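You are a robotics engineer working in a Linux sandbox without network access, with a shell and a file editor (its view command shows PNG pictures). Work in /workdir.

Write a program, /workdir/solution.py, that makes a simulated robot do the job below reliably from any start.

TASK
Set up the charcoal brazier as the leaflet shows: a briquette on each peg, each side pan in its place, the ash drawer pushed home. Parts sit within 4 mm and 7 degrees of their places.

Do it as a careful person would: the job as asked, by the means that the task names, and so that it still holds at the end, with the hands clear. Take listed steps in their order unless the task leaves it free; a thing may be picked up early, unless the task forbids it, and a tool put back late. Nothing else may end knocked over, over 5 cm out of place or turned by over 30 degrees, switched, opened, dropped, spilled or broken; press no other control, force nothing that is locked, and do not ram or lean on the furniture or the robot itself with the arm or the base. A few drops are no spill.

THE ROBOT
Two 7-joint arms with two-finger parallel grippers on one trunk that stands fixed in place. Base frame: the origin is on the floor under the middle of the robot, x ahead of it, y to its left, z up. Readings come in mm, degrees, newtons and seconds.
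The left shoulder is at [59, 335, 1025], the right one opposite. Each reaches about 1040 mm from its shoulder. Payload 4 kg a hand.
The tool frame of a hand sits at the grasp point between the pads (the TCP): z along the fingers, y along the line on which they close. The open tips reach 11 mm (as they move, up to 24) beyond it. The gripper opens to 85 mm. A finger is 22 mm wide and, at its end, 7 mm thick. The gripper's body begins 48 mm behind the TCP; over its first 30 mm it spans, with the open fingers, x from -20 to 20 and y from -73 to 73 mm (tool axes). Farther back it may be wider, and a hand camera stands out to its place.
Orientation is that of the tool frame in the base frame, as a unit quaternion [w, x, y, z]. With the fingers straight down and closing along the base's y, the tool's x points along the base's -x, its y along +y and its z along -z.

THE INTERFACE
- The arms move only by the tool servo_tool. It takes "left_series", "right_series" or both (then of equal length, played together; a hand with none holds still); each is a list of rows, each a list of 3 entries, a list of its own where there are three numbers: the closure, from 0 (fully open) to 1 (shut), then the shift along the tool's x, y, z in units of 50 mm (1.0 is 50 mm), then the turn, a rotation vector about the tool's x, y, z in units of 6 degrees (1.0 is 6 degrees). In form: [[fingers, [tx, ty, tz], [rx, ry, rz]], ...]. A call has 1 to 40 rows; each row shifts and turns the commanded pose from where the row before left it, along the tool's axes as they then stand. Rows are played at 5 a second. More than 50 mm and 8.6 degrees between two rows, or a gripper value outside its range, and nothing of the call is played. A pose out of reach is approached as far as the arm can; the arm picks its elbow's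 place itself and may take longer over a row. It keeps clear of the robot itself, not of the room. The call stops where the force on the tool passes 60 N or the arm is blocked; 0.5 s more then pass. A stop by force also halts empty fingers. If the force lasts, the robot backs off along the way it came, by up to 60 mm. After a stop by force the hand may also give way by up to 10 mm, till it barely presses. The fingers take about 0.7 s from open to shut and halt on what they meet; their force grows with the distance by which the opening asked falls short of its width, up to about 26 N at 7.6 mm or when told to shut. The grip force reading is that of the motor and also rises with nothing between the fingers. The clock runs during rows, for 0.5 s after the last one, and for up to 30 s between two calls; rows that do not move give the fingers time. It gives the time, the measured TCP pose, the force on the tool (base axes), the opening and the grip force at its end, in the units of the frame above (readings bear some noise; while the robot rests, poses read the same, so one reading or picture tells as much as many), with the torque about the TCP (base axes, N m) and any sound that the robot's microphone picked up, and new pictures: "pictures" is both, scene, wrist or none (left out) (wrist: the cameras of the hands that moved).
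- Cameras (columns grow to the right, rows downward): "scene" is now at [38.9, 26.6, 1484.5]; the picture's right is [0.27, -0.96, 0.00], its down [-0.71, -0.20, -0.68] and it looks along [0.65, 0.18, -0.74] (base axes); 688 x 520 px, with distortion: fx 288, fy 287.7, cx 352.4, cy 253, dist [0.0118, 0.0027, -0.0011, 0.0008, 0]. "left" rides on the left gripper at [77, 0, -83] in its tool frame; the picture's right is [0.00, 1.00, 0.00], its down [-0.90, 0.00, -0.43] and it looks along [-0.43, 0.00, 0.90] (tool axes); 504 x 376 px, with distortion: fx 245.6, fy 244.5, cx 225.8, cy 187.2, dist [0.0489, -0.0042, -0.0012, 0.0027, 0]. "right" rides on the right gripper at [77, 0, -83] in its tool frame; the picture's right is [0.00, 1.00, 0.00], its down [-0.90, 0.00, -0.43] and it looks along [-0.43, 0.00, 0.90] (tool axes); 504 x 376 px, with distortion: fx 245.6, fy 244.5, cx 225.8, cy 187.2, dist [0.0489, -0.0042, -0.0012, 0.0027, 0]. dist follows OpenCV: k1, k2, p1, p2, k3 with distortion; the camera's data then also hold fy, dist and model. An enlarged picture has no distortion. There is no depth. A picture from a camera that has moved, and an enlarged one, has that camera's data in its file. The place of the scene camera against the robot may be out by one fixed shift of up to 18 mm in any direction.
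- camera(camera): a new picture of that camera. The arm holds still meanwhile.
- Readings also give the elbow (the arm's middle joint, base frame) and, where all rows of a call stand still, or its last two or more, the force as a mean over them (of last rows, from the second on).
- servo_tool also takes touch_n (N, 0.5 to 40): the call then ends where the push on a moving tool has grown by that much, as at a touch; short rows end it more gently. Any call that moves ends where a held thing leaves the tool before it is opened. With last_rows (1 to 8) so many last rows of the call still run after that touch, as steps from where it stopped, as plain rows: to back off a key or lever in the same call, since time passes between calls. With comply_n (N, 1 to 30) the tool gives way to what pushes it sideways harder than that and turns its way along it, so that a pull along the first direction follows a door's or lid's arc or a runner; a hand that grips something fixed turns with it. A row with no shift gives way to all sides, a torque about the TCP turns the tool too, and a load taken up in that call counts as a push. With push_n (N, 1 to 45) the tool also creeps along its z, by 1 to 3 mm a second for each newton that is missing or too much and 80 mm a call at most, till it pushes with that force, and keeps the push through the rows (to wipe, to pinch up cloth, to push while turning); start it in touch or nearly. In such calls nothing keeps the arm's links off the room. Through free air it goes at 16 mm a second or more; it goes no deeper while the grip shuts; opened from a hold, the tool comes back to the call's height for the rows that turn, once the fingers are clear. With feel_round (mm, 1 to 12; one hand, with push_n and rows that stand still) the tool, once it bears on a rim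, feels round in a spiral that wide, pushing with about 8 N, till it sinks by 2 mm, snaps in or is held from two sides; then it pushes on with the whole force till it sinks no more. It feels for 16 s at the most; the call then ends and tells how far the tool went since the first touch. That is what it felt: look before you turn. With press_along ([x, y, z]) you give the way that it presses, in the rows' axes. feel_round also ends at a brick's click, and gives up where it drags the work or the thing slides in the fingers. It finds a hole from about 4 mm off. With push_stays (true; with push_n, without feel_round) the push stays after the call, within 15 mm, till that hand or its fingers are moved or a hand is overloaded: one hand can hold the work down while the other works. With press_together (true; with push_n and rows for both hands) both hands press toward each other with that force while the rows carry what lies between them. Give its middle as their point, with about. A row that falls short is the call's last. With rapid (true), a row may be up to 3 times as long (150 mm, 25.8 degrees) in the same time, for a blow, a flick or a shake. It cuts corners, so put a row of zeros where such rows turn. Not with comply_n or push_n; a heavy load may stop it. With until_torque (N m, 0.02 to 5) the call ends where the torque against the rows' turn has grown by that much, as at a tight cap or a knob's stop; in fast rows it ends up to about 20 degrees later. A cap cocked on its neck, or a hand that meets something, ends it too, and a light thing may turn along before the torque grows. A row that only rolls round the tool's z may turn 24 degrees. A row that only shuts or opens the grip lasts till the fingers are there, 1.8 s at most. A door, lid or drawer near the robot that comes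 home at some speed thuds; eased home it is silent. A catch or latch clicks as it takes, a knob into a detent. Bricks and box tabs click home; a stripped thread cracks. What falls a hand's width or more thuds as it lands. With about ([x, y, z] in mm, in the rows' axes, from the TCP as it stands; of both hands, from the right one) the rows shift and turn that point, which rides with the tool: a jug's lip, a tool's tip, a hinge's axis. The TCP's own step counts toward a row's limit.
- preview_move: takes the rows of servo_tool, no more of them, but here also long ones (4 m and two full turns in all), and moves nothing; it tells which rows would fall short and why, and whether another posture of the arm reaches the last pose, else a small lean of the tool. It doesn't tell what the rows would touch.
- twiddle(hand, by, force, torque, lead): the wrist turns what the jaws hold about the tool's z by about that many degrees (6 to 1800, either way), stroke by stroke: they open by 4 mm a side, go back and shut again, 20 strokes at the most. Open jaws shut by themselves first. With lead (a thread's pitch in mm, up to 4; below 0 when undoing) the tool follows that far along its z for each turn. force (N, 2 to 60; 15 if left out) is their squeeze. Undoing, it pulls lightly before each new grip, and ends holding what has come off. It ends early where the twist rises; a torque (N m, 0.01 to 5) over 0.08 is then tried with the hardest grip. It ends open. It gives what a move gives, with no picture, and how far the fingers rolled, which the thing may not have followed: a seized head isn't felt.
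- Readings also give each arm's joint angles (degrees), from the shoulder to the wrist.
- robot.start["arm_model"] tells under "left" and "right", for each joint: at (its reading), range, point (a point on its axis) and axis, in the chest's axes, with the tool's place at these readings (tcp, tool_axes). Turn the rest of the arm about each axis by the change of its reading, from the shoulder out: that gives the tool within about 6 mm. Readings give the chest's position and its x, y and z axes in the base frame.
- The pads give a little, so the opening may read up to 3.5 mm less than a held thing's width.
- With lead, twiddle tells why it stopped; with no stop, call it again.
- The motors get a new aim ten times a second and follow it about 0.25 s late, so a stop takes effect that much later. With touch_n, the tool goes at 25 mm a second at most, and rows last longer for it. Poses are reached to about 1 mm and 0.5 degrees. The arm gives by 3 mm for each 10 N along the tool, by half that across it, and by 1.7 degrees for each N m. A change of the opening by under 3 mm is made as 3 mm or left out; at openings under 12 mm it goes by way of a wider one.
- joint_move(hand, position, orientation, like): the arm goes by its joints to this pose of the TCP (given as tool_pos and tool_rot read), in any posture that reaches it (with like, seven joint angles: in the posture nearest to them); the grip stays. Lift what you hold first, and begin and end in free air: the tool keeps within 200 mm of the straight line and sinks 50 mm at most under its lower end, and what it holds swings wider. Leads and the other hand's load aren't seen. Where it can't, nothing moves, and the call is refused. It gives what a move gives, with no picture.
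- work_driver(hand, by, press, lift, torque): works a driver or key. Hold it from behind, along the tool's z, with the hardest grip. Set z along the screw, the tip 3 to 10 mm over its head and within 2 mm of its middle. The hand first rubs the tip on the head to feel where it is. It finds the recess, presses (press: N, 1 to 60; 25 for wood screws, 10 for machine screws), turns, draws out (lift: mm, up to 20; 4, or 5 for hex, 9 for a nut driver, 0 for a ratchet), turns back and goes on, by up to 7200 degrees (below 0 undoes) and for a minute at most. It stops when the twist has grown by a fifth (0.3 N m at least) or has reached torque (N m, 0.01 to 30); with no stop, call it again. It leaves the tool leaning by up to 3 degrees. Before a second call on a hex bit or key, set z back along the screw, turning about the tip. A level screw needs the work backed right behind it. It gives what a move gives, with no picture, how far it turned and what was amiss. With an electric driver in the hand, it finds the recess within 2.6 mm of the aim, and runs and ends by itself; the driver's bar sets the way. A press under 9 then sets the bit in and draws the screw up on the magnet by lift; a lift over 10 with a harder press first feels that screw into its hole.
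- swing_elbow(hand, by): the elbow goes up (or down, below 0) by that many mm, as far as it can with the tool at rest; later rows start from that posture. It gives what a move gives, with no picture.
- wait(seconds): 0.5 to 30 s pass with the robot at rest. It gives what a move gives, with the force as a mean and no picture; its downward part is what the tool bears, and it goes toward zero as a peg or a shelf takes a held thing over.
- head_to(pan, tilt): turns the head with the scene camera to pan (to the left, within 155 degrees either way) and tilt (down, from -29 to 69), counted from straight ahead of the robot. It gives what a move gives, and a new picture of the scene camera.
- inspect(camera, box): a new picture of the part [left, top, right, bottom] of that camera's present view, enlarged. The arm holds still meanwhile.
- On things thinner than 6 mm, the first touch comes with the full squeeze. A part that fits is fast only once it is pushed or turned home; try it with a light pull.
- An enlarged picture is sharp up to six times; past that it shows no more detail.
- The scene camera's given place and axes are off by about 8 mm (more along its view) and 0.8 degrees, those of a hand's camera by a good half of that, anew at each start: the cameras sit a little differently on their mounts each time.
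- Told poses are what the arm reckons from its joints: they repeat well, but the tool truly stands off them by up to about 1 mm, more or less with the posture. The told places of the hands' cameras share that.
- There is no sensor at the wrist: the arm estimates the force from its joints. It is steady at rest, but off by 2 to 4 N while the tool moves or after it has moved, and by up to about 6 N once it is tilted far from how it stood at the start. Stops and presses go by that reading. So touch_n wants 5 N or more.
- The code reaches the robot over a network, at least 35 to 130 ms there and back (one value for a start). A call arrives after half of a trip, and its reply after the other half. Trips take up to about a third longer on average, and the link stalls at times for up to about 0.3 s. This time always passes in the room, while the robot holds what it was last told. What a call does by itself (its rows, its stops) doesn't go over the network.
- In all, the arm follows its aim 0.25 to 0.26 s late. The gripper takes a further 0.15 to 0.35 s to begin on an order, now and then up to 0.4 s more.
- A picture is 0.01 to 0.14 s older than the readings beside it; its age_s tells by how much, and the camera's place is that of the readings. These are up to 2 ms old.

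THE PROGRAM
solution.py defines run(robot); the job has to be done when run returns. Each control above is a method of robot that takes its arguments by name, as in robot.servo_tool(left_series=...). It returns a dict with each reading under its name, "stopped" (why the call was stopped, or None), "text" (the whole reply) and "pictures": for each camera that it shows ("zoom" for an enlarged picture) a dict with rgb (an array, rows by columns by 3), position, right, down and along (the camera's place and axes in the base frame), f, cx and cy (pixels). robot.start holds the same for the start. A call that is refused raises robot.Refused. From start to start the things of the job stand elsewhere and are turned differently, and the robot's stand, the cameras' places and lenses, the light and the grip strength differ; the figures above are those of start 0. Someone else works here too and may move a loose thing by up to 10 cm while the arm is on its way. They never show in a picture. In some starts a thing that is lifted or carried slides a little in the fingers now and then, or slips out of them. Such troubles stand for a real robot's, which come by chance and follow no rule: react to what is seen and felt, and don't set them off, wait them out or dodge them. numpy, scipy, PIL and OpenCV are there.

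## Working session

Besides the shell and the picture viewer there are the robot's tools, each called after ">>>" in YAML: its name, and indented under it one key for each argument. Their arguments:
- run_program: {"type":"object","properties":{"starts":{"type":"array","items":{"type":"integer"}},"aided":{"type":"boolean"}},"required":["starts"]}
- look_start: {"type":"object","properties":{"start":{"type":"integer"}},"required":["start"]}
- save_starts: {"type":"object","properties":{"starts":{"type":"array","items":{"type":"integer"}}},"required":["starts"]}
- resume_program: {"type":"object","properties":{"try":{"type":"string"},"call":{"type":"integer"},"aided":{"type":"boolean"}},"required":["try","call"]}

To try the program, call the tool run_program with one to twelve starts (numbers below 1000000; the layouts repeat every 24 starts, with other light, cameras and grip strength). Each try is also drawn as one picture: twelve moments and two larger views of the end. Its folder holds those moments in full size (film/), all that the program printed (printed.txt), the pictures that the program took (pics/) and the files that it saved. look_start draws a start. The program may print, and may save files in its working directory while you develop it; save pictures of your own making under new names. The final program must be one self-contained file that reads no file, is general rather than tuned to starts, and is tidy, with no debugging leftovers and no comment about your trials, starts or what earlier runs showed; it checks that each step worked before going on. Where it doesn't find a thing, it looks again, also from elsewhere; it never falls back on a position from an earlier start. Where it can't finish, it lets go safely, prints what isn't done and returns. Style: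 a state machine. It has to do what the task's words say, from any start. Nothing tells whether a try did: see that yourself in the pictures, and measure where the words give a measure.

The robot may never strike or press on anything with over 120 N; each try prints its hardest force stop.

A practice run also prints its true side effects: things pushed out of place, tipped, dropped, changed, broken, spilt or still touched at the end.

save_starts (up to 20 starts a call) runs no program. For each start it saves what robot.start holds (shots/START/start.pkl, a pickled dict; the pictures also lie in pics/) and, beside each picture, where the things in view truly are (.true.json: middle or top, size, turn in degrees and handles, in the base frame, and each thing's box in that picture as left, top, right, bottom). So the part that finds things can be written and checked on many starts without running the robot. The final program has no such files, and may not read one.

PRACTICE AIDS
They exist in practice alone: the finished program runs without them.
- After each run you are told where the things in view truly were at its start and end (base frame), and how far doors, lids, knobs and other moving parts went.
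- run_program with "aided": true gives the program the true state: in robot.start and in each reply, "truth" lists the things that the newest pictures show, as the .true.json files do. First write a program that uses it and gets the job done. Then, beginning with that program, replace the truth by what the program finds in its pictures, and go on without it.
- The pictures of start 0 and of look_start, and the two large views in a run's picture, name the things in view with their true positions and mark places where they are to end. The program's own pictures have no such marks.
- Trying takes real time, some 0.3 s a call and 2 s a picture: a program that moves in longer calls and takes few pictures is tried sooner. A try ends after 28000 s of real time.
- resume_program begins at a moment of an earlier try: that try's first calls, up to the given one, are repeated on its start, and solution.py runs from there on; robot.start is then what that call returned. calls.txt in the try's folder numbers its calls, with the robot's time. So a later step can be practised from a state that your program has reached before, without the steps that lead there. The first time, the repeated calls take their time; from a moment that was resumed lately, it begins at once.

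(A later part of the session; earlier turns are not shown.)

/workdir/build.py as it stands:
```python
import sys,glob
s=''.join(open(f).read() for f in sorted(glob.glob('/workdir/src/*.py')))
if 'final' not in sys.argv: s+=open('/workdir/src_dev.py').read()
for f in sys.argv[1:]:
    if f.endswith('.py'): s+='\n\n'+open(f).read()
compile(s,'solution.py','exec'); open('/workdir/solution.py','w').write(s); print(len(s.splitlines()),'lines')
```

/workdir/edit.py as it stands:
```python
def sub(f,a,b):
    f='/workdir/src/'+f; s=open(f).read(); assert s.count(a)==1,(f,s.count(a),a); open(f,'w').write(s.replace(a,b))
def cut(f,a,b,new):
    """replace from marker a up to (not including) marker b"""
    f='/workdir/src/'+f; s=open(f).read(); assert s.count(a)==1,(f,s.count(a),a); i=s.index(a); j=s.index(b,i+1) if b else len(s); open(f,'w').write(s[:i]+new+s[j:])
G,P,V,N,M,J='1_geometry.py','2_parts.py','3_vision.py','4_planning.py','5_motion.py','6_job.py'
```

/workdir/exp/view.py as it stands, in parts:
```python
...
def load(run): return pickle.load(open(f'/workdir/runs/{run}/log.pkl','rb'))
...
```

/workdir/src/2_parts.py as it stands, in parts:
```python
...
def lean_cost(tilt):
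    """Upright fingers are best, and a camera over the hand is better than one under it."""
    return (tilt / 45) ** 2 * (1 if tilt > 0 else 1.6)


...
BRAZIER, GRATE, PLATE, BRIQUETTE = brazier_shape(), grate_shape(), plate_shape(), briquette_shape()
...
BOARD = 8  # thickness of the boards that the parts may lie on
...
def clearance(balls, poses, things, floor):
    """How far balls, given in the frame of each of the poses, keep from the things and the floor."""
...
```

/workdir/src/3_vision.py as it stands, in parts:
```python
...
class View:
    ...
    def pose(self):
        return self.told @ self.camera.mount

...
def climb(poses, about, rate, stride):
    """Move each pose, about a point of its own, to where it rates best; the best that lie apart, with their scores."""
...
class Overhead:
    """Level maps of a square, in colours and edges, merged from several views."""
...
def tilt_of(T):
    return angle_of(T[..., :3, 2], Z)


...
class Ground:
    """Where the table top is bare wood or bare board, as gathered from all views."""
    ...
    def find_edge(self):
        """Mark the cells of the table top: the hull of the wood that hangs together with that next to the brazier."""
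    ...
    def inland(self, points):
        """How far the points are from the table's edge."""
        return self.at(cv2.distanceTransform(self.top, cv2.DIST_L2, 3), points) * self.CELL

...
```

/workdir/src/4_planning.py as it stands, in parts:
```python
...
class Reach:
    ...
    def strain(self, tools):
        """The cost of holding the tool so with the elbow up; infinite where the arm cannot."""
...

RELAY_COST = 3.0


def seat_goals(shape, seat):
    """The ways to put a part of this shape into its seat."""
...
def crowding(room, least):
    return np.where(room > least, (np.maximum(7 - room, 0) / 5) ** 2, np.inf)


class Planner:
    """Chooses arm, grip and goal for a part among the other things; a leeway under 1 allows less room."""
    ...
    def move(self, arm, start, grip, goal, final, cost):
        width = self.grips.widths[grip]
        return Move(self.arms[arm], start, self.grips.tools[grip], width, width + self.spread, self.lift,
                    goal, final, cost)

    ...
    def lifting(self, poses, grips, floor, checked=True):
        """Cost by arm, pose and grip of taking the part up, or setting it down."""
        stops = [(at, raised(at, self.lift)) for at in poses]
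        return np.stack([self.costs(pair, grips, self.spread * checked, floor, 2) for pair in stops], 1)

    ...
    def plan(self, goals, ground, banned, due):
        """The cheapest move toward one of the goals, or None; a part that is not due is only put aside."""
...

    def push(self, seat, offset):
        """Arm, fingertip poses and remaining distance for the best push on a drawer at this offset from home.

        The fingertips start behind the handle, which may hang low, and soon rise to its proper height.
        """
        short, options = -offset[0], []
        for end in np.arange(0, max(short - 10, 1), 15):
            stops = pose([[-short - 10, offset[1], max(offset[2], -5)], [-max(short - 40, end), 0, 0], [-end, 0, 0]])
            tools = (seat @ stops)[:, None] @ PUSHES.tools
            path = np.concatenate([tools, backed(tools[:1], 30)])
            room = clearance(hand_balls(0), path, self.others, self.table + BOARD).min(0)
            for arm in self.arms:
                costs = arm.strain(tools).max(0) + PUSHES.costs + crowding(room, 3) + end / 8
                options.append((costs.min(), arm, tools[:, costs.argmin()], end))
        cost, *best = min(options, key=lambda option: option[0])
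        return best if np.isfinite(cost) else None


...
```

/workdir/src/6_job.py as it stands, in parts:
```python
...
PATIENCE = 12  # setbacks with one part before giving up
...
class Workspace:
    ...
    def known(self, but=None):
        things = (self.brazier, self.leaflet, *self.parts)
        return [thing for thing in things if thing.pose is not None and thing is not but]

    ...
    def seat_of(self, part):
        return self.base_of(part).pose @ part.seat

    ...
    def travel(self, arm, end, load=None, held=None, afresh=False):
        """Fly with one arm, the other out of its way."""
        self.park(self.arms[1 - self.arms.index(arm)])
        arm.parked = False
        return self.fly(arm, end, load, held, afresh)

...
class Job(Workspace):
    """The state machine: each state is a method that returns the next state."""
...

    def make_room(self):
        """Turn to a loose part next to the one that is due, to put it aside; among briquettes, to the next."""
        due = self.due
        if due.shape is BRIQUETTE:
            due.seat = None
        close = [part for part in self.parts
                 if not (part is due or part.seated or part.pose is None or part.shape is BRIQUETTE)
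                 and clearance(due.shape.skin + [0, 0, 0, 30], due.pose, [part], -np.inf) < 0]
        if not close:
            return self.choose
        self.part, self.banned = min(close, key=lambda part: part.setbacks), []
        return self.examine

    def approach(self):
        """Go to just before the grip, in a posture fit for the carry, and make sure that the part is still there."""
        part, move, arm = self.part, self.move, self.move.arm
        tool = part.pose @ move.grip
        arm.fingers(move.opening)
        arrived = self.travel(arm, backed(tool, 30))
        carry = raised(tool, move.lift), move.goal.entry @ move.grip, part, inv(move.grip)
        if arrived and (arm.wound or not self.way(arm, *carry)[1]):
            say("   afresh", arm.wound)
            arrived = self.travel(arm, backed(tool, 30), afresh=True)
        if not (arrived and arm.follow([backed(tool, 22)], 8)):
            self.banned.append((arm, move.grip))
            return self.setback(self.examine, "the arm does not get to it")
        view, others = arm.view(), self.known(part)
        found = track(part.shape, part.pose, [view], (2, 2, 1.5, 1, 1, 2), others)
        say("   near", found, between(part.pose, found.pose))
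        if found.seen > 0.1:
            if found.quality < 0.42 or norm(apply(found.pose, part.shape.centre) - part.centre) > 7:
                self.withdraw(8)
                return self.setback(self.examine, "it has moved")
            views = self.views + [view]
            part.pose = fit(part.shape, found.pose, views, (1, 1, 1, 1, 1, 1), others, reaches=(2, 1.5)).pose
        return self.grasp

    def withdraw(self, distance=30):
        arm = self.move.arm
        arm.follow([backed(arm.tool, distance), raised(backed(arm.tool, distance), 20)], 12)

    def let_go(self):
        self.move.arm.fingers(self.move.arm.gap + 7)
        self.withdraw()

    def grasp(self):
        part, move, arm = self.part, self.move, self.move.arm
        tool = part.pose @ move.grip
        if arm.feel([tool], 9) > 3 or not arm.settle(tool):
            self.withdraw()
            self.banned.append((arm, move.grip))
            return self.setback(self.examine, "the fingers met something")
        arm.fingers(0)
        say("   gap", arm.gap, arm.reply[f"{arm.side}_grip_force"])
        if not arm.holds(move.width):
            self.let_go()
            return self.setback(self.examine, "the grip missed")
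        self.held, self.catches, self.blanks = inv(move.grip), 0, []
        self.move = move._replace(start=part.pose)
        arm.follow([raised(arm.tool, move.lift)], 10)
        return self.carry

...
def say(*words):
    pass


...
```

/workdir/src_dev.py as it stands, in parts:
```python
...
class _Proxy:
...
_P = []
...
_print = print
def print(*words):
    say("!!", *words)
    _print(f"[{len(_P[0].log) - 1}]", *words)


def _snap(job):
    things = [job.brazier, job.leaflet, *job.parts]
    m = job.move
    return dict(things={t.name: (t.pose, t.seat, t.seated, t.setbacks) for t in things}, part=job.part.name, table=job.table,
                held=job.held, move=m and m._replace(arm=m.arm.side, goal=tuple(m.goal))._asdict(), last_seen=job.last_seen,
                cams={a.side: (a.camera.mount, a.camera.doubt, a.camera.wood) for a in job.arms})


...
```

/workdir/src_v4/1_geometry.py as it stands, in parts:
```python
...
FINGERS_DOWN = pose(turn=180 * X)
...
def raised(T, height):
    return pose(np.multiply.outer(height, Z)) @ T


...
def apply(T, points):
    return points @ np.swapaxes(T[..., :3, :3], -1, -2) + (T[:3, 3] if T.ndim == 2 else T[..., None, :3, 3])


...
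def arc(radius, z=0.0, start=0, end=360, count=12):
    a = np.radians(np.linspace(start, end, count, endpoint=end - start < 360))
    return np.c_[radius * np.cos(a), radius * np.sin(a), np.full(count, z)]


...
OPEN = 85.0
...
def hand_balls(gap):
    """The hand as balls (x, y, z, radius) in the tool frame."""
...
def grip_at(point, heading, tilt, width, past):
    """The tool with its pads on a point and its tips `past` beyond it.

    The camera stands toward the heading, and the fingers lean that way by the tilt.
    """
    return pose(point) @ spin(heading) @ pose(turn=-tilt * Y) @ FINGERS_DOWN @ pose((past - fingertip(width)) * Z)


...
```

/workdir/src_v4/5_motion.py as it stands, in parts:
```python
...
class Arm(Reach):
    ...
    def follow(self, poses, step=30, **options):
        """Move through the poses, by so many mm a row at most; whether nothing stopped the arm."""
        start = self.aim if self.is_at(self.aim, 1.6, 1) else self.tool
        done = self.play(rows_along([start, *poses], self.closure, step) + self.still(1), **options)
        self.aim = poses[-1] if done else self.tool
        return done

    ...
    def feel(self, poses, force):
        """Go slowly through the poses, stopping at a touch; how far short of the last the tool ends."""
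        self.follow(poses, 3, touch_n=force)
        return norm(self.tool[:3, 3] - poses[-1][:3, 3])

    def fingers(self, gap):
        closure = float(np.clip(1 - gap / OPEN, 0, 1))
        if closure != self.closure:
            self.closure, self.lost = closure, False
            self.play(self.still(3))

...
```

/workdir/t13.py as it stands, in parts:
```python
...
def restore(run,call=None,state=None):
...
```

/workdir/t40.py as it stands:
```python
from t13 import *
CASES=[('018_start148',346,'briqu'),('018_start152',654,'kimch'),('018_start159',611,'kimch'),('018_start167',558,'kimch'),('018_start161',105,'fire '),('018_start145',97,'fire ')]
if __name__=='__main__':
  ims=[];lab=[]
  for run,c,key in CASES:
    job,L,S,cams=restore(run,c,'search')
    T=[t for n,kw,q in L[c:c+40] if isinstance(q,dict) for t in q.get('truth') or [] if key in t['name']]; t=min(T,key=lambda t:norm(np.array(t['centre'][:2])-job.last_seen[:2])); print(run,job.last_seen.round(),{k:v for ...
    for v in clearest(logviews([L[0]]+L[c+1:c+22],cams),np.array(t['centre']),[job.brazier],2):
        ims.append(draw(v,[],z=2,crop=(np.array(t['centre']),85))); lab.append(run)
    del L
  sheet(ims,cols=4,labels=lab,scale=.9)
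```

```bash
cd /workdir && cat > e.py <<'E'
from edit import *
sub(N,'''RELAY_COST = 3.0
''','''RELAY_COST = 3.0
SHOVE = 45  # how far a part that cannot be gripped is pushed
SHOVES = np.array([grip_at((0, 0, 0), heading, tilt, 0, 6) for heading in range(0, 360, 30) for tilt in (-20, 0, 20, 40)])
''')
sub(N,'''    def push(self, seat, offset):''','''    def shove(self, ground):
        """Arm, first tool pose and direction for the fingertips to push the part toward open ground, or None."""
        part, balls, options = self.part, hand_balls(0), []
        for way in arc(1, count=12):
            shoved = pose(SHOVE * way) @ part.pose
            space = min(clearance(part.shape.skin, raised(shoved, 5), self.others, -np.inf),
                        ground.inland(apply(shoved, part.shape.centre)) - part.shape.radius, 25)
            line = pose(part.centre - np.outer(np.arange(part.shape.radius + 60, 0, -6), way))[:, None] @ SHOVES
            free = np.minimum.accumulate(clearance(balls, line, [part], -np.inf) > 4).sum(0)
            starts = line[free - 1, np.arange(len(SHOVES))]
            path = pose(np.r_[np.outer(np.linspace(0, SHOVE + 8, 4), way), [25 * Z]])[:, None] @ starts
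            room = clearance(balls, path, self.others, min(part.foot, self.table + BOARD)).min(0)
            cost = crowding(room, 2) + lean_cost(20) * tilt_of(starts @ FINGERS_DOWN) / 20 - space / 6
            for arm in self.arms if space > 0 else ():
                costs = np.where(free > 0, cost + arm.strain(path).max(0), np.inf)
                options.append((costs.min(), arm, starts[costs.argmin()], way))
        cost, *best = min(options, key=lambda option: option[0], default=[np.inf])
        return best if np.isfinite(cost) else None

    def push(self, seat, offset):''')
sub(N,' + lean_cost(20) * tilt_of(starts @ FINGERS_DOWN) / 20 - space / 6',' + tilt_of(starts @ FINGERS_DOWN) / 60 - space / 6')
cut(J,'    def make_room(self):','    def approach(self):','''    def make_room(self):
        """Turn to a loose part next to the one that is due, to put it aside; among briquettes, to the next."""
        due = self.part = self.due
        if due.shape is BRIQUETTE:
            due.seat = None
        close = [part for part in self.parts
                 if not (part is due or part.seated or part.pose is None or part.shape is BRIQUETTE or part.setbacks > 2)
                 and clearance(due.shape.skin + [0, 0, 0, 30], due.pose, [part], -np.inf) < 0]
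        if not close:
            return self.shove if due.setbacks > 1 else self.choose
        self.part, self.banned = min(close, key=lambda part: part.setbacks), []
        return self.examine

    def shove(self):
        """Push a part that cannot be gripped where it lies a little way toward open ground."""
        part = self.part
        shove = Planner(self.arms, part, self.known(part), self.table).shove(self.ground)
        if shove:
            arm, start, way = shove
            say("   shove", arm.side, start[:3, 2], way)
            arm.fingers(0)
            if self.travel(arm, raised(start, 25)) and arm.follow([start], 8):
                left = arm.feel([pose((SHOVE + 8) * way) @ start], 12)
                part.pose = pose(max(SHOVE - left, 0) * way) @ part.pose
                clear = pose(-8 * way) @ arm.tool
                arm.follow([clear, raised(clear, 40)], 12)
        return self.choose

''')
cut(J,'    def let_go(self):','    def grasp(self):','''    def let_go(self, distance=30):
        self.move.arm.fingers(self.move.arm.gap + 7)
        self.withdraw(distance)

''')
sub(J,'''        self.let_go()
        if part.setbacks > PATIENCE:''','''        self.let_go(30 if move.final else 45)
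        if part.setbacks > PATIENCE:''')
E
python3 e.py && cat > t44.py <<'E'
from t40 import *
for k in (2,5):
    run,c,key=CASES[k]
    job,L,S,cams=restore(run,c,'search'); part=job.part; del L
    part.pose=pickle.load(open(f'/tmp/pose{k}.pkl','rb')); t0=time.time()
    s=Planner(job.arms,part,job.known(part),job.table).shove(job.ground); print(run,time.time()-t0)
    if s:
        print(s[0].side,s[1][:3].round(2),s[2]); part.pose=pose(45*s[2])@part.pose
        for leeway in (1,.5,0):
            m=Planner(job.arms,part,job.known(part),job.table,leeway).plan(seat_goals(part.shape,job.seat_of(part)),job.ground,[],True)
            if m: print(f'  plan {leeway} {m.arm.side} w{m.width} c{m.cost:.1f} final {m.final}'); break
E
python3 t44.py; grep -n "DROP" runs/018_*/printed.txt | cut -c1-170 | awk -F: '{a[$1]=$0} END{for(k in a)print a[k]}'; head -5 runs/018_start161/calls.txt; ls runs/018_start161
```

```text
018_start159 0.53631591796875
left [[  0.87   0.5    0.   603.99]
 [  0.5   -0.87  -0.   -35.63]
 [  0.     0.    -1.   792.41]] [0.5  0.87 0.  ]
018_start145 0.9688775539398193
left [[  1.     0.     0.   197.84]
 [  0.    -1.    -0.   848.49]
 [  0.     0.    -1.   787.57]] [1. 0. 0.]
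runs/018_start159/printed.txt:12:[610] DROP kimc 11 from [655.   1. 870.] -> [([622.0, -2.0, 775.0], 74)]
runs/018_start148/printed.txt:5:[345] DROP b3 10 from [629. -88. 811.] -> [([615.0, -109.0, 792.0], 49)]
runs/018_start145/printed.txt:1:[96] DROP grate 10 from [355. 745. 875.] -> []
runs/018_start152/printed.txt:15:[653] DROP kimc 8 from [624. -28. 872.] -> []
runs/018_start167/printed.txt:13:[557] DROP kimc 6 from [645. -34. 811.] -> [([588.0, -67.0, 780.0], 90)]
runs/018_start161/printed.txt:1:[104] DROP grate 9 from [ 752. -332.  873.] -> []
1 0.3 s preview_move
2 8.7 s servo_tool
3 8.7 s preview_move
4 12.7 s servo_tool
5 12.7 s camera
calls.txt
film
film.png
log.pkl
pics
printed.txt
snaps.pkl
solution.py
trace.txt
```

```bash
cd /workdir && cat > e.py <<'E'
from edit import *
cut(N,'    def shove(self, ground):','    def push(self, seat','''    def shove(self, ground):
        """Arm, first tool pose and direction for the fingertips to push the part toward open ground, or None."""
        part, balls, options = self.part, hand_balls(0), []
        floor = min(part.foot, self.table + BOARD)
        for way in arc(1, count=12):
            shoved = pose(SHOVE * way) @ part.pose
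            if (clearance(part.shape.skin, raised(shoved, 5), self.others, -np.inf) < 0
                    or ground.inland(apply(shoved, part.shape.centre)) < part.shape.radius):
                continue
            line = pose(part.centre - np.outer(np.arange(part.shape.radius + 60, 0, -6), way))[:, None] @ SHOVES
            free = np.minimum.accumulate(clearance(balls, line, [part], -np.inf) > 4).sum(0)
            starts = line[free - 1, np.arange(len(SHOVES))]
            path = pose(np.r_[np.outer(np.linspace(0, SHOVE + 8, 4), way), [25 * Z]])[:, None] @ starts
            cost = crowding(clearance(balls, path, self.others, floor).min(0) * (free > 0), 2)
            cost += tilt_of(starts @ FINGERS_DOWN) / 60 + min(self.lifting([shoved], self.grips.tools, floor).min(), 15)
            cost -= min(clearance(part.shape.skin + [0, 0, 0, 60], raised(shoved, 70), self.others, -np.inf), 25) / 10
            for arm in self.arms:
                costs = cost + arm.strain(path).max(0)
                options.append((costs.min(), arm, starts[costs.argmin()], way))
        cost, *best = min(options, key=lambda option: option[0], default=[np.inf])
        return best if np.isfinite(cost) else None

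''')
E
python3 e.py; python3 t44.py
```

```text
018_start159 0.36980676651000977
left [[  0.77  -0.     0.64 636.84]
 [  0.    -1.    -0.   -46.02]
 [  0.64   0.    -0.77 788.15]] [-0.5   0.87  0.  ]
  plan 1 right w35 c10.9 final False
018_start145 0.9715232849121094
left [[ -0.5    0.87   0.   344.37]
 [  0.87   0.5    0.   810.83]
 [  0.     0.    -1.   787.57]] [-0.87  0.5   0.  ]
  plan 1 left w8 c7.4 final False
```

```bash
cd /workdir && cat > mkresume.py <<'E'
"""python3 mkresume.py RUN CALL STATE ... -> resume/*.pkl for hook_resume.py"""
from t13 import *
os.makedirs('resume',exist_ok=True); a=sys.argv[1:]
for run,c,state in zip(a[::3],a[1::3],a[2::3]):
    d=sorted(glob.glob(f'/workdir/runs/{run}'))[-1]; L=pickle.load(open(d+'/log.pkl','rb')); snaps,g=pickle.load(open(d+'/snaps.pkl','rb'))
    S=[s for s in snaps if s['call']>=int(c) and s['state']==state][0]
    last=[r for n,kw,r in L[:S['call']+1] if isinstance(r,dict) and 'left_tool_pos' in r][-1]
    start={k:v for k,v in L[0][2].items() if k not in('pictures','truth')}
    pickle.dump((start,S,g,last['left_tool_pos'],last['right_tool_pos']),open(f'resume/{run}_{S["call"]}.pkl','wb')); print(run,S['call'],L[S['call']][0],state,S['part'])
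E
cat > hook_resume.py <<'E'


def run(robot):
    import glob as _glob
    cases = [_pickle.load(open(f, 'rb')) for f in _glob.glob('/workdir/resume/*.pkl')]
    now = robot.start
    start, S, g, *_ = min(cases, key=lambda c: norm(np.r_[c[3], c[4]] - np.r_[now['left_tool_pos'], now['right_tool_pos']]))
    proxy = _Proxy(robot)
    proxy.start = {**start, **now}
    proxy.log[0] = ('start', {}, {**proxy.log[0][2], 'arm_model': start['arm_model'], 'chest position': start['chest position']})
    _P[:] = [proxy]
    job = Job(proxy)
    job.table, job.surveyed = S['table'], True
    for t in [job.brazier, job.leaflet, *job.parts]:
        t.pose, t.seat, t.seated, t.setbacks = S['things'][t.name]
        t.setbacks = 0
        if t.name == S['part']:
            job.part = job.due = t
    for a in job.arms:
        a.camera.mount, a.camera.doubt, a.camera.wood = S['cams'][a.side]
        a.closure = 1 - a.gap / OPEN
    job.ground = Ground(np.r_[g[0], g[1]])
    job.ground.grid, job.ground.votes = Overhead([], job.ground.centre, 800, 5), g[2]
    job.ground.find_edge()
    job.held, job.last_seen, part = S['held'], S['last_seen'], job.part
    job.locate = getattr(job, S['state'])

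    def hook(job, state):
        return None if part.seated else state
    state, snaps = job.locate, []
    try:
        while state and not (part.seated and _ONLY):
            snaps.append(dict(_snap(job), state=state.__name__, call=len(proxy.log) - 1))
            state = state()
    except Exception:
        print(_tb.format_exc()[-1500:])
    finally:
        _pickle.dump((snaps, (job.ground.centre, job.ground.table, job.ground.votes)), open('snaps.pkl', 'wb'))
        _pickle.dump(proxy.log, open('log.pkl', 'wb'))
        open('trace.txt', 'w').write('\n'.join(_LINES) + '\n')
    _print('seated', part.name, part.seated)


_ONLY = True
E
python3 mkresume.py 018_start148 346 search 018_start152 654 search 018_start159 611 search 018_start167 558 search 018_start161 105 search 018_start145 97 search; python3 build.py hook_resume.py; sed -n '103,107p' runs/018_start161/calls.txt
```

```text
018_start148 346 servo_tool search briquette 3
018_start152 654 servo_tool search kimchi pan
018_start159 611 servo_tool search kimchi pan
018_start167 558 servo_tool search kimchi pan
018_start161 105 servo_tool search fire grate
018_start145 97 servo_tool search fire grate
2091 lines
103 261.5 s servo_tool
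104 261.6 s camera
105 263.2 s servo_tool
106 263.3 s preview_move
107 266.4 s servo_tool
```

>>> resume_program:
  try: "018_start161"
  call: 105
  aided: true

```text
start 161: the program ran to its end; ended at 263 s after 3 calls; force stops 0; side effects: none; picture: runs/019_start161/film.png
truly, at the start (base frame, mm): charcoal brazier middle [654.0, -422.0, 794.0], turned -137.0 degrees; ash drawer middle [871.0, -67.0, 765.0], turned -143.0 degrees; fire grate middle [853.0, -239.0, 770.0], turned -143.0 degrees; charcoal briquette middle [281.0, -607.0, 766.0], turned -134.0 degrees; charcoal briquette middle [311.0, -688.0, 766.0], turned -106.0 degrees; charcoal briquette middle [227.0, -648.0, 766.0], turned 20.0 degrees; charcoal briquette middle [368.0, -755.0, 766.0], turned -101.0 degrees; charcoal briquette middle [408.0, -818.0, 766.0], turned 57.0 degrees; charcoal briquette middle [695.0, -714.0, 758.0], turned -46.0 degrees; corn side pan middle [494.0, -632.0, 766.0], turned -134.0 degrees; kimchi side pan middle [382.0, -524.0, 766.0], turned -134.0 degrees; garlic side pan middle [550.0, -687.0, 766.0], turned -134.0 degrees; chilli side pan middle [438.0, -578.0, 766.0], turned -134.0 degrees; domed grill plate middle [1012.0, -208.0, 772.0], turned -143.0 degrees; pan board middle [433.0, -650.0, 744.0], turned -134.0 degrees
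truly, at the end (base frame, mm): charcoal brazier middle [654.0, -422.0, 794.0], turned -137.0 degrees; ash drawer middle [871.0, -67.0, 765.0], turned -143.0 degrees; fire grate middle [840.0, -267.0, 769.0], turned 66.0 degrees; charcoal briquette middle [227.0, -648.0, 766.0], turned 20.0 degrees; charcoal briquette middle [695.0, -714.0, 758.0], turned -46.0 degrees; corn side pan middle [494.0, -632.0, 766.0], turned -134.0 degrees; kimchi side pan middle [382.0, -524.0, 766.0], turned -134.0 degrees; garlic side pan middle [550.0, -687.0, 766.0], turned -134.0 degrees; chilli side pan middle [438.0, -578.0, 766.0], turned -134.0 degrees; domed grill plate middle [1012.0, -208.0, 772.0], turned -143.0 degrees; grate board middle [912.0, -180.0, 744.0], turned -143.0 degrees; charcoal brazier leaflet middle [932.0, -699.0, 873.0], turned -142.0 degrees
[1] REFUSED preview_move -0.0011764705882353343 is not a number from 0 to 1
[2] REFUSED preview_move -0.0011764705882353343 is not a number from 0 to 1
[3] REFUSED servo_tool -0.0011764705882353343 is not a number from 0 to 1
[3] Traceback (most recent call last):
  File "solution.py", line 2081, in run
    state = state()
  File "solution.py", line 1736, in search
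    views = self.look(target, 300, 3 if near else 2, but=part)
  File "solution.py", line 1491, in look
    if self.travel(arm, tool):
       ~~~~~~~~~~~^^^^^^^^^^^
  File "solution.py", line 1481, in travel
    self.park(self.arms[1 - self.arms.index(arm)])
    ~~~~~~~~~^^^^^^^^^^^^^^^^^^^^^^^^^^^^^^^^^^^^^
  File "solution.py", line 1477, in park
    arm.parked = self.fly(arm, self.parking(arm))
                 ~~~~~~~~^^^^^^^^^^^^^^^^^^^^^^^^
  File "solution.py", line 1470, in fly
    if not (arm.follow([path[0], up]) and (arm.repose(over) or not load and arm.repose(self.parking(arm)))):
            ~~~~~~~~~~^^^^^^^^^^^^^^^
  File "solution.py", line 1297, in follow
    done = self.play(rows_along([start, *poses], self.closure, step) + self.still(1), **options)
  File "solution.py", line 1282, in play
    self.note(self.robot.servo_tool(**{f"{self.side}_series": rows[first:first + 40]}, **options))
              ~~~~~~~~~~~~~~~~~~~~~^^^^^^^^^^^^^^^^^^^^^^^^^^^^^^^^^^^^^^^^^^^^^^^^^^^^^^^^^^^^^^
  File "solution.py", line 1968, in call
    r = getattr(self._robot, name)(**kw)
           ~~~~~~~~~~~~^^
Refused: -0.0011764705882353343 is not a number from 0 to 1

seated fire grate False
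```

>>> resume_program:
  try: "018_start145"
  call: 97
  aided: true

```text
start 145: the program ran to its end; ended at 226 s after 3 calls; force stops 0; side effects: none; picture: runs/020_start145/film.png
truly, at the start (base frame, mm): charcoal brazier middle [429.0, 662.0, 794.0], turned -46.0 degrees; ash drawer middle [37.0, 856.0, 765.0], turned 131.0 degrees; fire grate middle [256.0, 851.0, 770.0], turned -45.0 degrees; charcoal briquette middle [594.0, 283.0, 766.0], turned -45.0 degrees; charcoal briquette middle [684.0, 251.0, 762.0], turned 40.0 degrees; charcoal briquette middle [672.0, 361.0, 766.0], turned -23.0 degrees; charcoal briquette middle [729.0, 300.0, 763.0], turned -143.0 degrees; charcoal briquette middle [802.0, 444.0, 766.0], turned -98.0 degrees; charcoal briquette middle [899.0, 546.0, 758.0], turned 113.0 degrees; corn side pan middle [622.0, 495.0, 766.0], turned -45.0 degrees; kimchi side pan middle [512.0, 385.0, 766.0], turned -45.0 degrees; garlic side pan middle [718.0, 593.0, 766.0], turned 129.0 degrees; chilli side pan middle [567.0, 440.0, 766.0], turned -45.0 degrees; domed grill plate middle [203.0, 1005.0, 772.0], turned -45.0 degrees; pan board middle [638.0, 434.0, 744.0], turned -45.0 degrees
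truly, at the end (base frame, mm): charcoal brazier middle [429.0, 662.0, 794.0], turned -46.0 degrees; ash drawer middle [37.0, 856.0, 765.0], turned 131.0 degrees; fire grate middle [279.0, 848.0, 769.0], turned 155.0 degrees; charcoal briquette middle [594.0, 283.0, 766.0], turned -45.0 degrees; charcoal briquette middle [684.0, 251.0, 762.0], turned 40.0 degrees; charcoal briquette middle [672.0, 361.0, 766.0], turned -23.0 degrees; charcoal briquette middle [729.0, 300.0, 763.0], turned -143.0 degrees; charcoal briquette middle [802.0, 444.0, 766.0], turned -98.0 degrees; charcoal briquette middle [899.0, 546.0, 758.0], turned 113.0 degrees; corn side pan middle [622.0, 495.0, 766.0], turned -45.0 degrees; kimchi side pan middle [512.0, 385.0, 766.0], turned -45.0 degrees; garlic side pan middle [718.0, 593.0, 766.0], turned 129.0 degrees; chilli side pan middle [567.0, 440.0, 766.0], turned -45.0 degrees; domed grill plate middle [203.0, 1005.0, 772.0], turned -45.0 degrees; grate board middle [188.0, 902.0, 744.0], turned -45.0 degrees; charcoal brazier leaflet middle [651.0, 935.0, 873.0], turned -39.0 degrees
[1] REFUSED preview_move -0.0023529411764706687 is not a number from 0 to 1
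[2] REFUSED preview_move -0.0023529411764706687 is not a number from 0 to 1
[3] REFUSED servo_tool -0.0023529411764706687 is not a number from 0 to 1
[3] Traceback (most recent call last):
  File "solution.py", line 2081, in run
    state = state()
  File "solution.py", line 1736, in search
    views = self.look(target, 300, 3 if near else 2, but=part)
  File "solution.py", line 1491, in look
    if self.travel(arm, tool):
       ~~~~~~~~~~~^^^^^^^^^^^
  File "solution.py", line 1481, in travel
    self.park(self.arms[1 - self.arms.index(arm)])
    ~~~~~~~~~^^^^^^^^^^^^^^^^^^^^^^^^^^^^^^^^^^^^^
  File "solution.py", line 1477, in park
    arm.parked = self.fly(arm, self.parking(arm))
                 ~~~~~~~~^^^^^^^^^^^^^^^^^^^^^^^^
  File "solution.py", line 1470, in fly
    if not (arm.follow([path[0], up]) and (arm.repose(over) or not load and arm.repose(self.parking(arm)))):
            ~~~~~~~~~~^^^^^^^^^^^^^^^
  File "solution.py", line 1297, in follow
    done = self.play(rows_along([start, *poses], self.closure, step) + self.still(1), **options)
  File "solution.py", line 1282, in play
    self.note(self.robot.servo_tool(**{f"{self.side}_series": rows[first:first + 40]}, **options))
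              ~~~~~~~~~~~~~~~~~~~~~^^^^^^^^^^^^^^^^^^^^^^^^^^^^^^^^^^^^^^^^^^^^^^^^^^^^^^^^^^^^^^
  File "solution.py", line 1968, in call
    r = getattr(self._robot, name)(**kw)
           ~~~~~~~~~~~~^^
Refused: -0.0023529411764706687 is not a number from 0 to 1

seated fire grate False
```

```bash
cd /workdir && sed -i 's/a.closure = 1 - a.gap \/ OPEN/a.closure = max(1 - a.gap \/ OPEN, 0.0)/' hook_resume.py && python3 build.py hook_resume.py
```

```text
2091 lines
```

>>> resume_program:
  try: "018_start161"
  call: 105
  aided: true

```text
start 161: the program ran to its end; ended at 422 s after 76 calls; force stops 0; side effects: none; picture: runs/021_start161/film.png
truly, at the start (base frame, mm): charcoal brazier middle [654.0, -422.0, 794.0], turned -137.0 degrees; ash drawer middle [871.0, -67.0, 765.0], turned -143.0 degrees; fire grate middle [853.0, -239.0, 770.0], turned -143.0 degrees; charcoal briquette middle [281.0, -607.0, 766.0], turned -134.0 degrees; charcoal briquette middle [311.0, -688.0, 766.0], turned -106.0 degrees; charcoal briquette middle [227.0, -648.0, 766.0], turned 20.0 degrees; charcoal briquette middle [368.0, -755.0, 766.0], turned -101.0 degrees; charcoal briquette middle [408.0, -818.0, 766.0], turned 57.0 degrees; charcoal briquette middle [695.0, -714.0, 758.0], turned -46.0 degrees; corn side pan middle [494.0, -632.0, 766.0], turned -134.0 degrees; kimchi side pan middle [382.0, -524.0, 766.0], turned -134.0 degrees; garlic side pan middle [550.0, -687.0, 766.0], turned -134.0 degrees; chilli side pan middle [438.0, -578.0, 766.0], turned -134.0 degrees; domed grill plate middle [1012.0, -208.0, 772.0], turned -143.0 degrees; pan board middle [433.0, -650.0, 744.0], turned -134.0 degrees
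truly, at the end (base frame, mm): charcoal brazier middle [654.0, -422.0, 794.0], turned -137.0 degrees; ash drawer middle [871.0, -67.0, 765.0], turned -143.0 degrees; fire grate middle [654.0, -422.0, 818.0], turned 163.0 degrees; charcoal briquette middle [281.0, -607.0, 766.0], turned -134.0 degrees; charcoal briquette middle [311.0, -688.0, 766.0], turned -106.0 degrees; charcoal briquette middle [227.0, -648.0, 766.0], turned 20.0 degrees; charcoal briquette middle [368.0, -755.0, 766.0], turned -101.0 degrees; charcoal briquette middle [408.0, -818.0, 766.0], turned 57.0 degrees; charcoal briquette middle [695.0, -714.0, 758.0], turned -46.0 degrees; corn side pan middle [494.0, -632.0, 766.0], turned -134.0 degrees; kimchi side pan middle [382.0, -524.0, 766.0], turned -134.0 degrees; garlic side pan middle [550.0, -687.0, 766.0], turned -134.0 degrees; chilli side pan middle [438.0, -578.0, 766.0], turned -134.0 degrees; domed grill plate middle [1012.0, -208.0, 772.0], turned -143.0 degrees; pan board middle [433.0, -650.0, 744.0], turned -134.0 degrees; charcoal brazier leaflet middle [932.0, -699.0, 873.0], turned -142.0 degrees
[10] joint_move None
[28] joint_move None
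[47] joint_move None
seated fire grate True
```

>>> resume_program:
  try: "018_start145"
  call: 97
  aided: true

```text
start 145: the program ran to its end; ended at 402 s after 88 calls; force stops 0; side effects: none; picture: runs/022_start145/film.png
truly, at the start (base frame, mm): charcoal brazier middle [429.0, 662.0, 794.0], turned -46.0 degrees; ash drawer middle [37.0, 856.0, 765.0], turned 131.0 degrees; fire grate middle [256.0, 851.0, 770.0], turned -45.0 degrees; charcoal briquette middle [594.0, 283.0, 766.0], turned -45.0 degrees; charcoal briquette middle [684.0, 251.0, 762.0], turned 40.0 degrees; charcoal briquette middle [672.0, 361.0, 766.0], turned -23.0 degrees; charcoal briquette middle [729.0, 300.0, 763.0], turned -143.0 degrees; charcoal briquette middle [802.0, 444.0, 766.0], turned -98.0 degrees; charcoal briquette middle [899.0, 546.0, 758.0], turned 113.0 degrees; corn side pan middle [622.0, 495.0, 766.0], turned -45.0 degrees; kimchi side pan middle [512.0, 385.0, 766.0], turned -45.0 degrees; garlic side pan middle [718.0, 593.0, 766.0], turned 129.0 degrees; chilli side pan middle [567.0, 440.0, 766.0], turned -45.0 degrees; domed grill plate middle [203.0, 1005.0, 772.0], turned -45.0 degrees; pan board middle [638.0, 434.0, 744.0], turned -45.0 degrees
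truly, at the end (base frame, mm): charcoal brazier middle [429.0, 663.0, 794.0], turned -46.0 degrees; ash drawer middle [37.0, 856.0, 765.0], turned 131.0 degrees; fire grate middle [429.0, 663.0, 818.0], turned -166.0 degrees; charcoal briquette middle [594.0, 283.0, 766.0], turned -45.0 degrees; charcoal briquette middle [684.0, 251.0, 762.0], turned 40.0 degrees; charcoal briquette middle [672.0, 361.0, 766.0], turned -23.0 degrees; charcoal briquette middle [729.0, 300.0, 763.0], turned -143.0 degrees; charcoal briquette middle [802.0, 444.0, 766.0], turned -98.0 degrees; charcoal briquette middle [899.0, 546.0, 758.0], turned 113.0 degrees; corn side pan middle [622.0, 495.0, 766.0], turned -45.0 degrees; kimchi side pan middle [512.0, 385.0, 766.0], turned -45.0 degrees; garlic side pan middle [718.0, 593.0, 766.0], turned 129.0 degrees; chilli side pan middle [567.0, 440.0, 766.0], turned -45.0 degrees; domed grill plate middle [203.0, 1005.0, 772.0], turned -45.0 degrees; charcoal brazier leaflet middle [651.0, 935.0, 873.0], turned -39.0 degrees; grate board middle [188.0, 902.0, 744.0], turned -45.0 degrees
[18] fire grate: no way to take it
[24] fire grate: no way to take it
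seated fire grate True
```

```bash
cd /workdir && cut -c1-170 runs/021_start161/trace.txt | grep -v "neighbour\|base\|miss" ; echo; cut -c1-170 runs/022_start145/trace.txt | grep -v "neighbour\|base\|miss"
```

```text
[10] !! joint_move None
[16]    find fire grate 0.88 q0.38 seen0.87 at[ 845.6 -263.9  779.4] yaw-71.5 tilt33.4
[16]    find fire grate 0.83 q0.74 seen0.58 at[ 849.8 -260.9  786.8] yaw-54.0 tilt146.3
[16]    find fire grate 0.8 q0.26 seen0.56 at[ 653.2 -422.2  794.3] yaw-136.6 tilt0.0
[16]    find fire grate 0.79 q0.17 seen0.97 at[ 836.3 -268.3  783.1] yaw104.1 tilt73.8
[16]    find fire grate 0.78 q0.21 seen0.67 at[ 660.5 -418.5  818.2] yaw37.1 tilt17.0
[16]    find fire grate 0.76 q0.24 seen0.89 at[ 852.8 -267.   755.9] yaw-49.1 tilt23.4
[22]    examine fire grate q0.78 seen0.58 at[ 850.1 -261.   786.8] yaw-54.1 tilt146.2
[22]    move right tilt69 w8 at[-36.  30.   4.] c6.7 via[ 653. -223.  739.] 1
[25]    afresh True
[28] !! joint_move None
[32]    near q0.60 seen0.83 at[ 851.1 -260.7  786.7] yaw-56.1 tilt146.0 [ 0.3 -0.8 -0.4 -0.2 -0.5  2. ]
[34]    gap 7.9 41.2
[39]    in hand q0.73 seen0.49 at[ 666.  -226.2  794.9] yaw38.4 tilt38.4 [ 0.8 -2.2 -0.4  0.6  0.1  1.7]
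[42]    lowered 0 True 7.9
[47] !! joint_move None
[54]    examine fire grate q0.71 seen0.99 at[ 661.7 -223.2  740.2] yaw30.8 tilt0.0
[54]    move right tilt0 w14 at[ 0. -0. 21.] c0.0 off0 1
[60]    near q0.77 seen0.82 at[ 661.9 -222.3  739.5] yaw30.8 tilt0.3 [ 0.7  0.6 -0.7 -0.1 -0.3 -0. ]
[62]    gap 13.9 42.1
[66]    in hand q0.75 seen0.69 at[ 652.  -422.6  824.7] yaw-76.7 tilt0.4 [ 0.3 -1.1  0.3 -0.3  0.1  0.2]
[67]    lowered 0.3 True 13.9
[76]    examine fire grate q0.75 seen0.99 at[ 653.6 -422.4  796.5] yaw-77.3 tilt0.0

[12]    find fire grate 0.97 q0.39 seen0.88 at[275.1 854.1 779.8] yaw-166.2 tilt33.0
[12]    find fire grate 0.93 q0.79 seen0.55 at[272.1 858.4 787.6] yaw45.7 tilt146.8
[12]    find fire grate 0.92 q0.25 seen0.89 at[279.5 859.4 756.5] yaw-72.3 tilt24.1
[12]    find fire grate 0.84 q0.25 seen0.78 at[272.  858.6 789.4] yaw87.9 tilt23.4
[12]    find fire grate 0.84 q0.19 seen0.71 at[447.7 696.5 817.4] yaw-19.9 tilt34.5
[12]    find fire grate 0.8 q0.25 seen0.72 at[430.3 663.9 798.9] yaw-46.2 tilt0.0
[18]    examine fire grate q0.80 seen0.60 at[273.  857.6 789. ] yaw45.7 tilt146.7
[18] !! fire grate: no way to take it
[24]    examine fire grate q0.76 seen0.60 at[273.3 857.6 788.8] yaw45.6 tilt146.8
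[24] !! fire grate: no way to take it
[24]    shove left [ 0. -0. -1.] [-1.  0.  0.]
[37]    examine fire grate q0.79 seen0.61 at[240.5 857.6 788.1] yaw48.4 tilt147.5
[37]    move left tilt61 w8 at[39. 28.  4.] c8.3 via[254. 638. 741.] 1
[44]    near q0.59 seen0.77 at[241.8 858.  788.7] yaw48.2 tilt146.8 [ 1.2  0.9 -0.2 -0.7 -0.1  0.2]
[48]    gap 7.9 29.5
[52]    in hand q0.40 seen0.56 at[258.7 627.5 795.6] yaw39.0 tilt37.9 [ 1.4  0.6  0.3 -0.6 -0.5 -1.8]
[55]    lowered 0 True 7.9
[65]    examine fire grate q0.78 seen0.98 at[261.5 629.4 741.8] yaw60.9 tilt0.0
[65]    move left tilt0 w14 at[ 0.  0. 21.] c0.0 off0 1
[72]    near q0.74 seen0.84 at[261.7 629.3 741.5] yaw60.8 tilt0.1 [-0.1 -0.2 -0.3 -0.1 -0.  -0.1]
[74]    gap 13.7 29.7
[78]    in hand q0.75 seen0.67 at[428.9 663.3 827.8] yaw-45.4 tilt0.1 [ 0.4  0.5  0.9 -0.1 -0.3  0. ]
[79]    lowered 0.2 True 13.7
[88]    examine fire grate q0.74 seen0.94 at[429.7 663.4 797.5] yaw-45.5 tilt0.0
```

View /workdir/runs/022_start145/film.png

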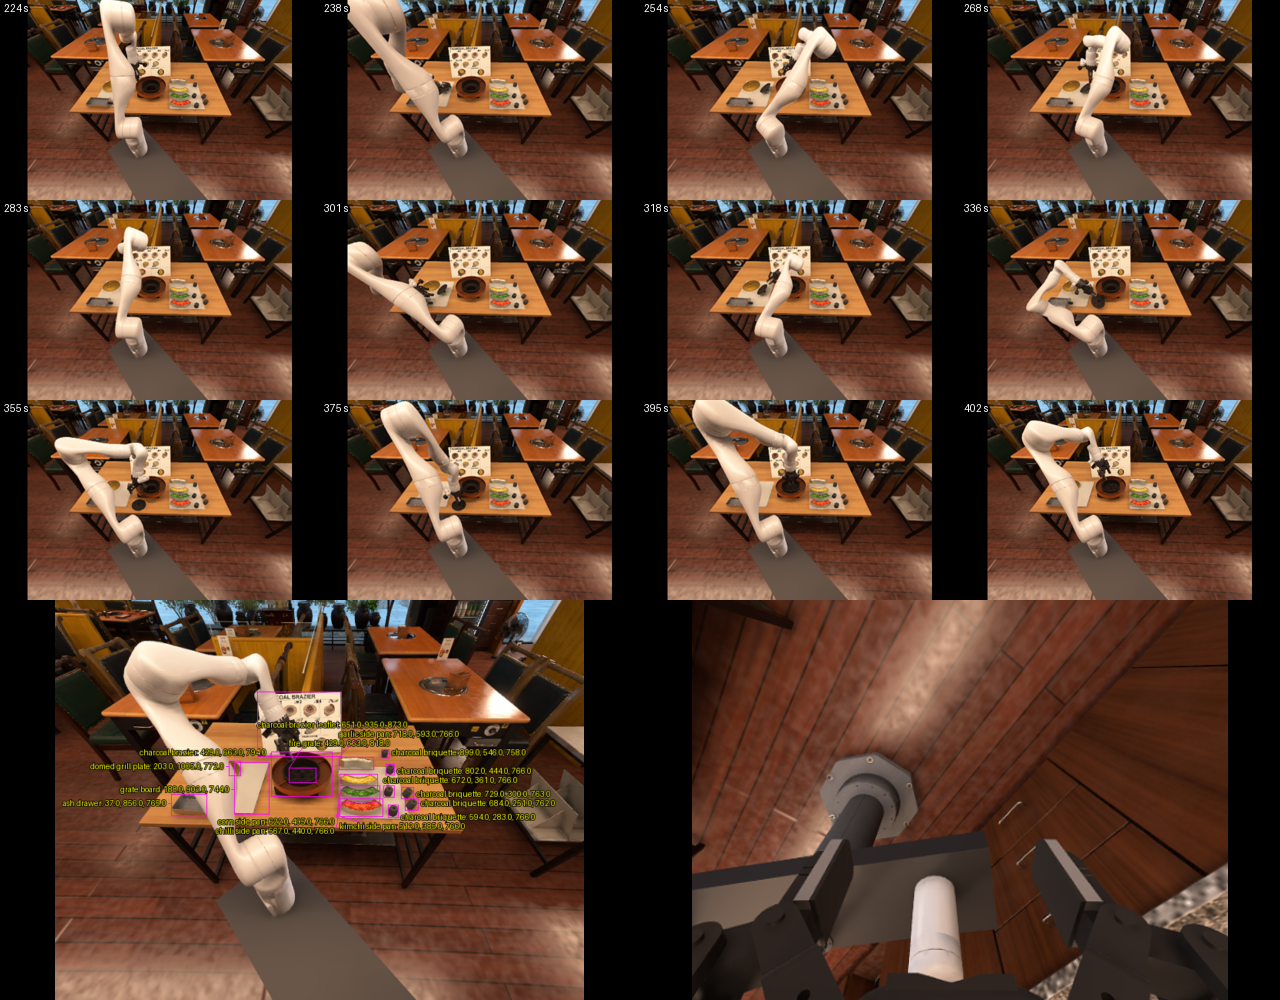

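>>> resume_program:
  try: "018_start148"
  call: 346
  aided: true

```text
start 148: the program ran to its end; ended at 816 s after 42 calls; force stops 0; side effects: none; picture: runs/023_start148/film.png
truly, at the start (base frame, mm): charcoal brazier middle [691.0, 157.0, 794.0], turned -93.0 degrees; ash drawer middle [560.0, 586.0, 765.0], turned 89.0 degrees; fire grate middle [719.0, 408.0, 770.0], turned -86.0 degrees; charcoal briquette middle [570.0, -220.0, 766.0], turned -90.0 degrees; charcoal briquette middle [588.0, -280.0, 766.0], turned -27.0 degrees; charcoal briquette middle [680.0, -220.0, 766.0], turned -68.0 degrees; charcoal briquette middle [711.0, -302.0, 763.0], turned -75.0 degrees; charcoal briquette middle [924.0, -43.0, 758.0], turned -73.0 degrees; charcoal briquette middle [890.0, -299.0, 758.0], turned -127.0 degrees; corn side pan middle [740.0, -90.0, 766.0], turned -90.0 degrees; kimchi side pan middle [584.0, -90.0, 766.0], turned -90.0 degrees; garlic side pan middle [923.0, -143.0, 763.0], turned 177.0 degrees; chilli side pan middle [662.0, -90.0, 766.0], turned -90.0 degrees; domed grill plate middle [866.0, 612.0, 772.0], turned -105.0 degrees
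truly, at the end (base frame, mm): charcoal brazier middle [691.0, 157.0, 794.0], turned -93.0 degrees; ash drawer middle [560.0, 586.0, 765.0], turned 89.0 degrees; fire grate middle [691.0, 158.0, 818.0], turned -93.0 degrees; charcoal briquette middle [689.0, 117.0, 822.0], turned -3.0 degrees; charcoal briquette middle [693.0, 199.0, 822.0], turned 118.0 degrees; charcoal briquette middle [727.0, 178.0, 822.0], turned -122.0 degrees; charcoal briquette middle [711.0, -302.0, 763.0], turned -75.0 degrees; charcoal briquette middle [726.0, 136.0, 822.0], turned -3.0 degrees; charcoal briquette middle [890.0, -299.0, 758.0], turned -127.0 degrees; corn side pan middle [740.0, -90.0, 766.0], turned -90.0 degrees; kimchi side pan middle [584.0, -90.0, 766.0], turned -90.0 degrees; garlic side pan middle [923.0, -143.0, 763.0], turned 177.0 degrees; chilli side pan middle [662.0, -90.0, 766.0], turned -90.0 degrees; domed grill plate middle [866.0, 612.0, 772.0], turned -105.0 degrees; grate board middle [701.0, 490.0, 744.0], turned -86.0 degrees; pan board middle [708.0, -145.0, 744.0], turned -90.0 degrees
seated briquette 3 True
```

>>> resume_program:
  try: "018_start167"
  call: 558
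  aided: true

```text
start 167: the program ran to its end; ended at 2511 s after 469 calls; force stops 0; side effects: none; picture: runs/024_start167/film.png
truly, at the start (base frame, mm): charcoal brazier middle [722.0, 165.0, 794.0], turned -87.0 degrees; ash drawer middle [591.0, 537.0, 765.0], turned -98.0 degrees; fire grate middle [701.0, 403.0, 770.0], turned -98.0 degrees; charcoal briquette middle [570.0, -220.0, 766.0], turned -90.0 degrees; charcoal briquette middle [632.0, -238.0, 766.0], turned 84.0 degrees; charcoal briquette middle [568.0, -280.0, 766.0], turned 150.0 degrees; charcoal briquette middle [711.0, -308.0, 762.0], turned -123.0 degrees; charcoal briquette middle [784.0, -282.0, 766.0], turned -122.0 degrees; charcoal briquette middle [886.0, -266.0, 762.0], turned 111.0 degrees; corn side pan middle [740.0, -90.0, 766.0], turned -90.0 degrees; kimchi side pan middle [584.0, -90.0, 766.0], turned -90.0 degrees; garlic side pan middle [896.0, -126.0, 762.0], turned 80.0 degrees; chilli side pan middle [662.0, -90.0, 766.0], turned -90.0 degrees; domed grill plate middle [791.0, 538.0, 772.0], turned -98.0 degrees
truly, at the end (base frame, mm): charcoal brazier middle [722.0, 165.0, 794.0], turned -87.0 degrees; ash drawer middle [591.0, 537.0, 765.0], turned -98.0 degrees; fire grate middle [723.0, 167.0, 818.0], turned -148.0 degrees; charcoal briquette middle [758.0, 188.0, 822.0], turned -117.0 degrees; charcoal briquette middle [759.0, 148.0, 822.0], turned 122.0 degrees; charcoal briquette middle [689.0, 144.0, 822.0], turned -178.0 degrees; charcoal briquette middle [687.0, 185.0, 822.0], turned 63.0 degrees; charcoal briquette middle [724.0, 127.0, 822.0], turned -117.0 degrees; charcoal briquette middle [721.0, 207.0,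 822.0], turned 123.0 degrees; corn side pan middle [740.0, -90.0, 766.0], turned -90.0 degrees; kimchi side pan middle [720.0, 87.0, 866.0], turned 167.0 degrees; garlic side pan middle [896.0, -126.0, 762.0], turned 81.0 degrees; chilli side pan middle [662.0, -90.0, 766.0], turned -90.0 degrees; domed grill plate middle [791.0, 538.0, 772.0], turned -98.0 degrees
[45] kimchi pan: not where it was
[64] kimchi pan: not where it was
[97] kimchi pan: not where it was
[172] kimchi pan: not where it was
[187] joint_move None
[226] kimchi pan: not where it was
[241] kimchi pan: not where it was
[253] kimchi pan: not where it was
[324] kimchi pan: not where it was
[339] kimchi pan: not where it was
[351] kimchi pan: not where it was
[363] kimchi pan: not where it was
[386] kimchi pan: not where it was
[467] kimchi pan: not where it was
[469] Not done: kimchi pan, corn pan, chilli pan, garlic pan, grill plate, ash drawer
seated kimchi pan False
```

>>> resume_program:
  try: "018_start159"
  call: 611
  aided: true

```text
start 159: the program ran to its end; ended at 1375 s after 70 calls; force stops 0; side effects: none; picture: runs/025_start159/film.png
truly, at the start (base frame, mm): charcoal brazier middle [704.0, 167.0, 794.0], turned -92.0 degrees; ash drawer middle [617.0, 550.0, 765.0], turned -99.0 degrees; fire grate middle [724.0, 413.0, 770.0], turned -99.0 degrees; charcoal briquette middle [574.0, -247.0, 766.0], turned -86.0 degrees; charcoal briquette middle [659.0, -256.0, 766.0], turned -165.0 degrees; charcoal briquette middle [538.0, -306.0, 764.0], turned 136.0 degrees; charcoal briquette middle [737.0, -297.0, 766.0], turned -153.0 degrees; charcoal briquette middle [751.0, -222.0, 766.0], turned -74.0 degrees; charcoal briquette middle [824.0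, -251.0, 766.0], turned -86.0 degrees; corn side pan middle [734.0, -105.0, 766.0], turned -86.0 degrees; kimchi side pan middle [579.0, -116.0, 766.0], turned -86.0 degrees; garlic side pan middle [877.0, -90.0, 764.0], turned 82.0 degrees; chilli side pan middle [657.0, -111.0, 766.0], turned -86.0 degrees; domed grill plate middle [817.0, 546.0, 772.0], turned -99.0 degrees; pan board middle [706.0, -162.0, 744.0], turned -86.0 degrees
truly, at the end (base frame, mm): charcoal brazier middle [704.0, 167.0, 794.0], turned -92.0 degrees; ash drawer middle [617.0, 550.0, 765.0], turned -99.0 degrees; fire grate middle [705.0, 168.0, 818.0], turned -153.0 degrees; charcoal briquette middle [705.0, 126.0, 822.0], turned -3.0 degrees; charcoal briquette middle [743.0, 187.0, 822.0], turned -2.0 degrees; charcoal briquette middle [672.0, 189.0, 822.0], turned 117.0 degrees; charcoal briquette middle [670.0, 148.0, 822.0], turned -122.0 degrees; charcoal briquette middle [740.0, 146.0, 822.0], turned -123.0 degrees; charcoal briquette middle [708.0, 208.0, 822.0], turned 178.0 degrees; corn side pan middle [715.0, -73.0, 766.0], turned -96.0 degrees; kimchi side pan middle [702.0, 73.0, 843.0], turned -2.0 degrees; garlic side pan middle [877.0, -90.0, 764.0], turned 82.0 degrees; chilli side pan middle [653.0, -141.0, 766.0], turned -85.0 degrees; domed grill plate middle [817.0, 546.0, 772.0], turned -99.0 degrees; pan board middle [706.0, -162.0, 744.0], turned -86.0 degrees; charcoal brazier leaflet middle [1070.0, 113.0, 873.0], turned -98.0 degrees
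seated kimchi pan True
```

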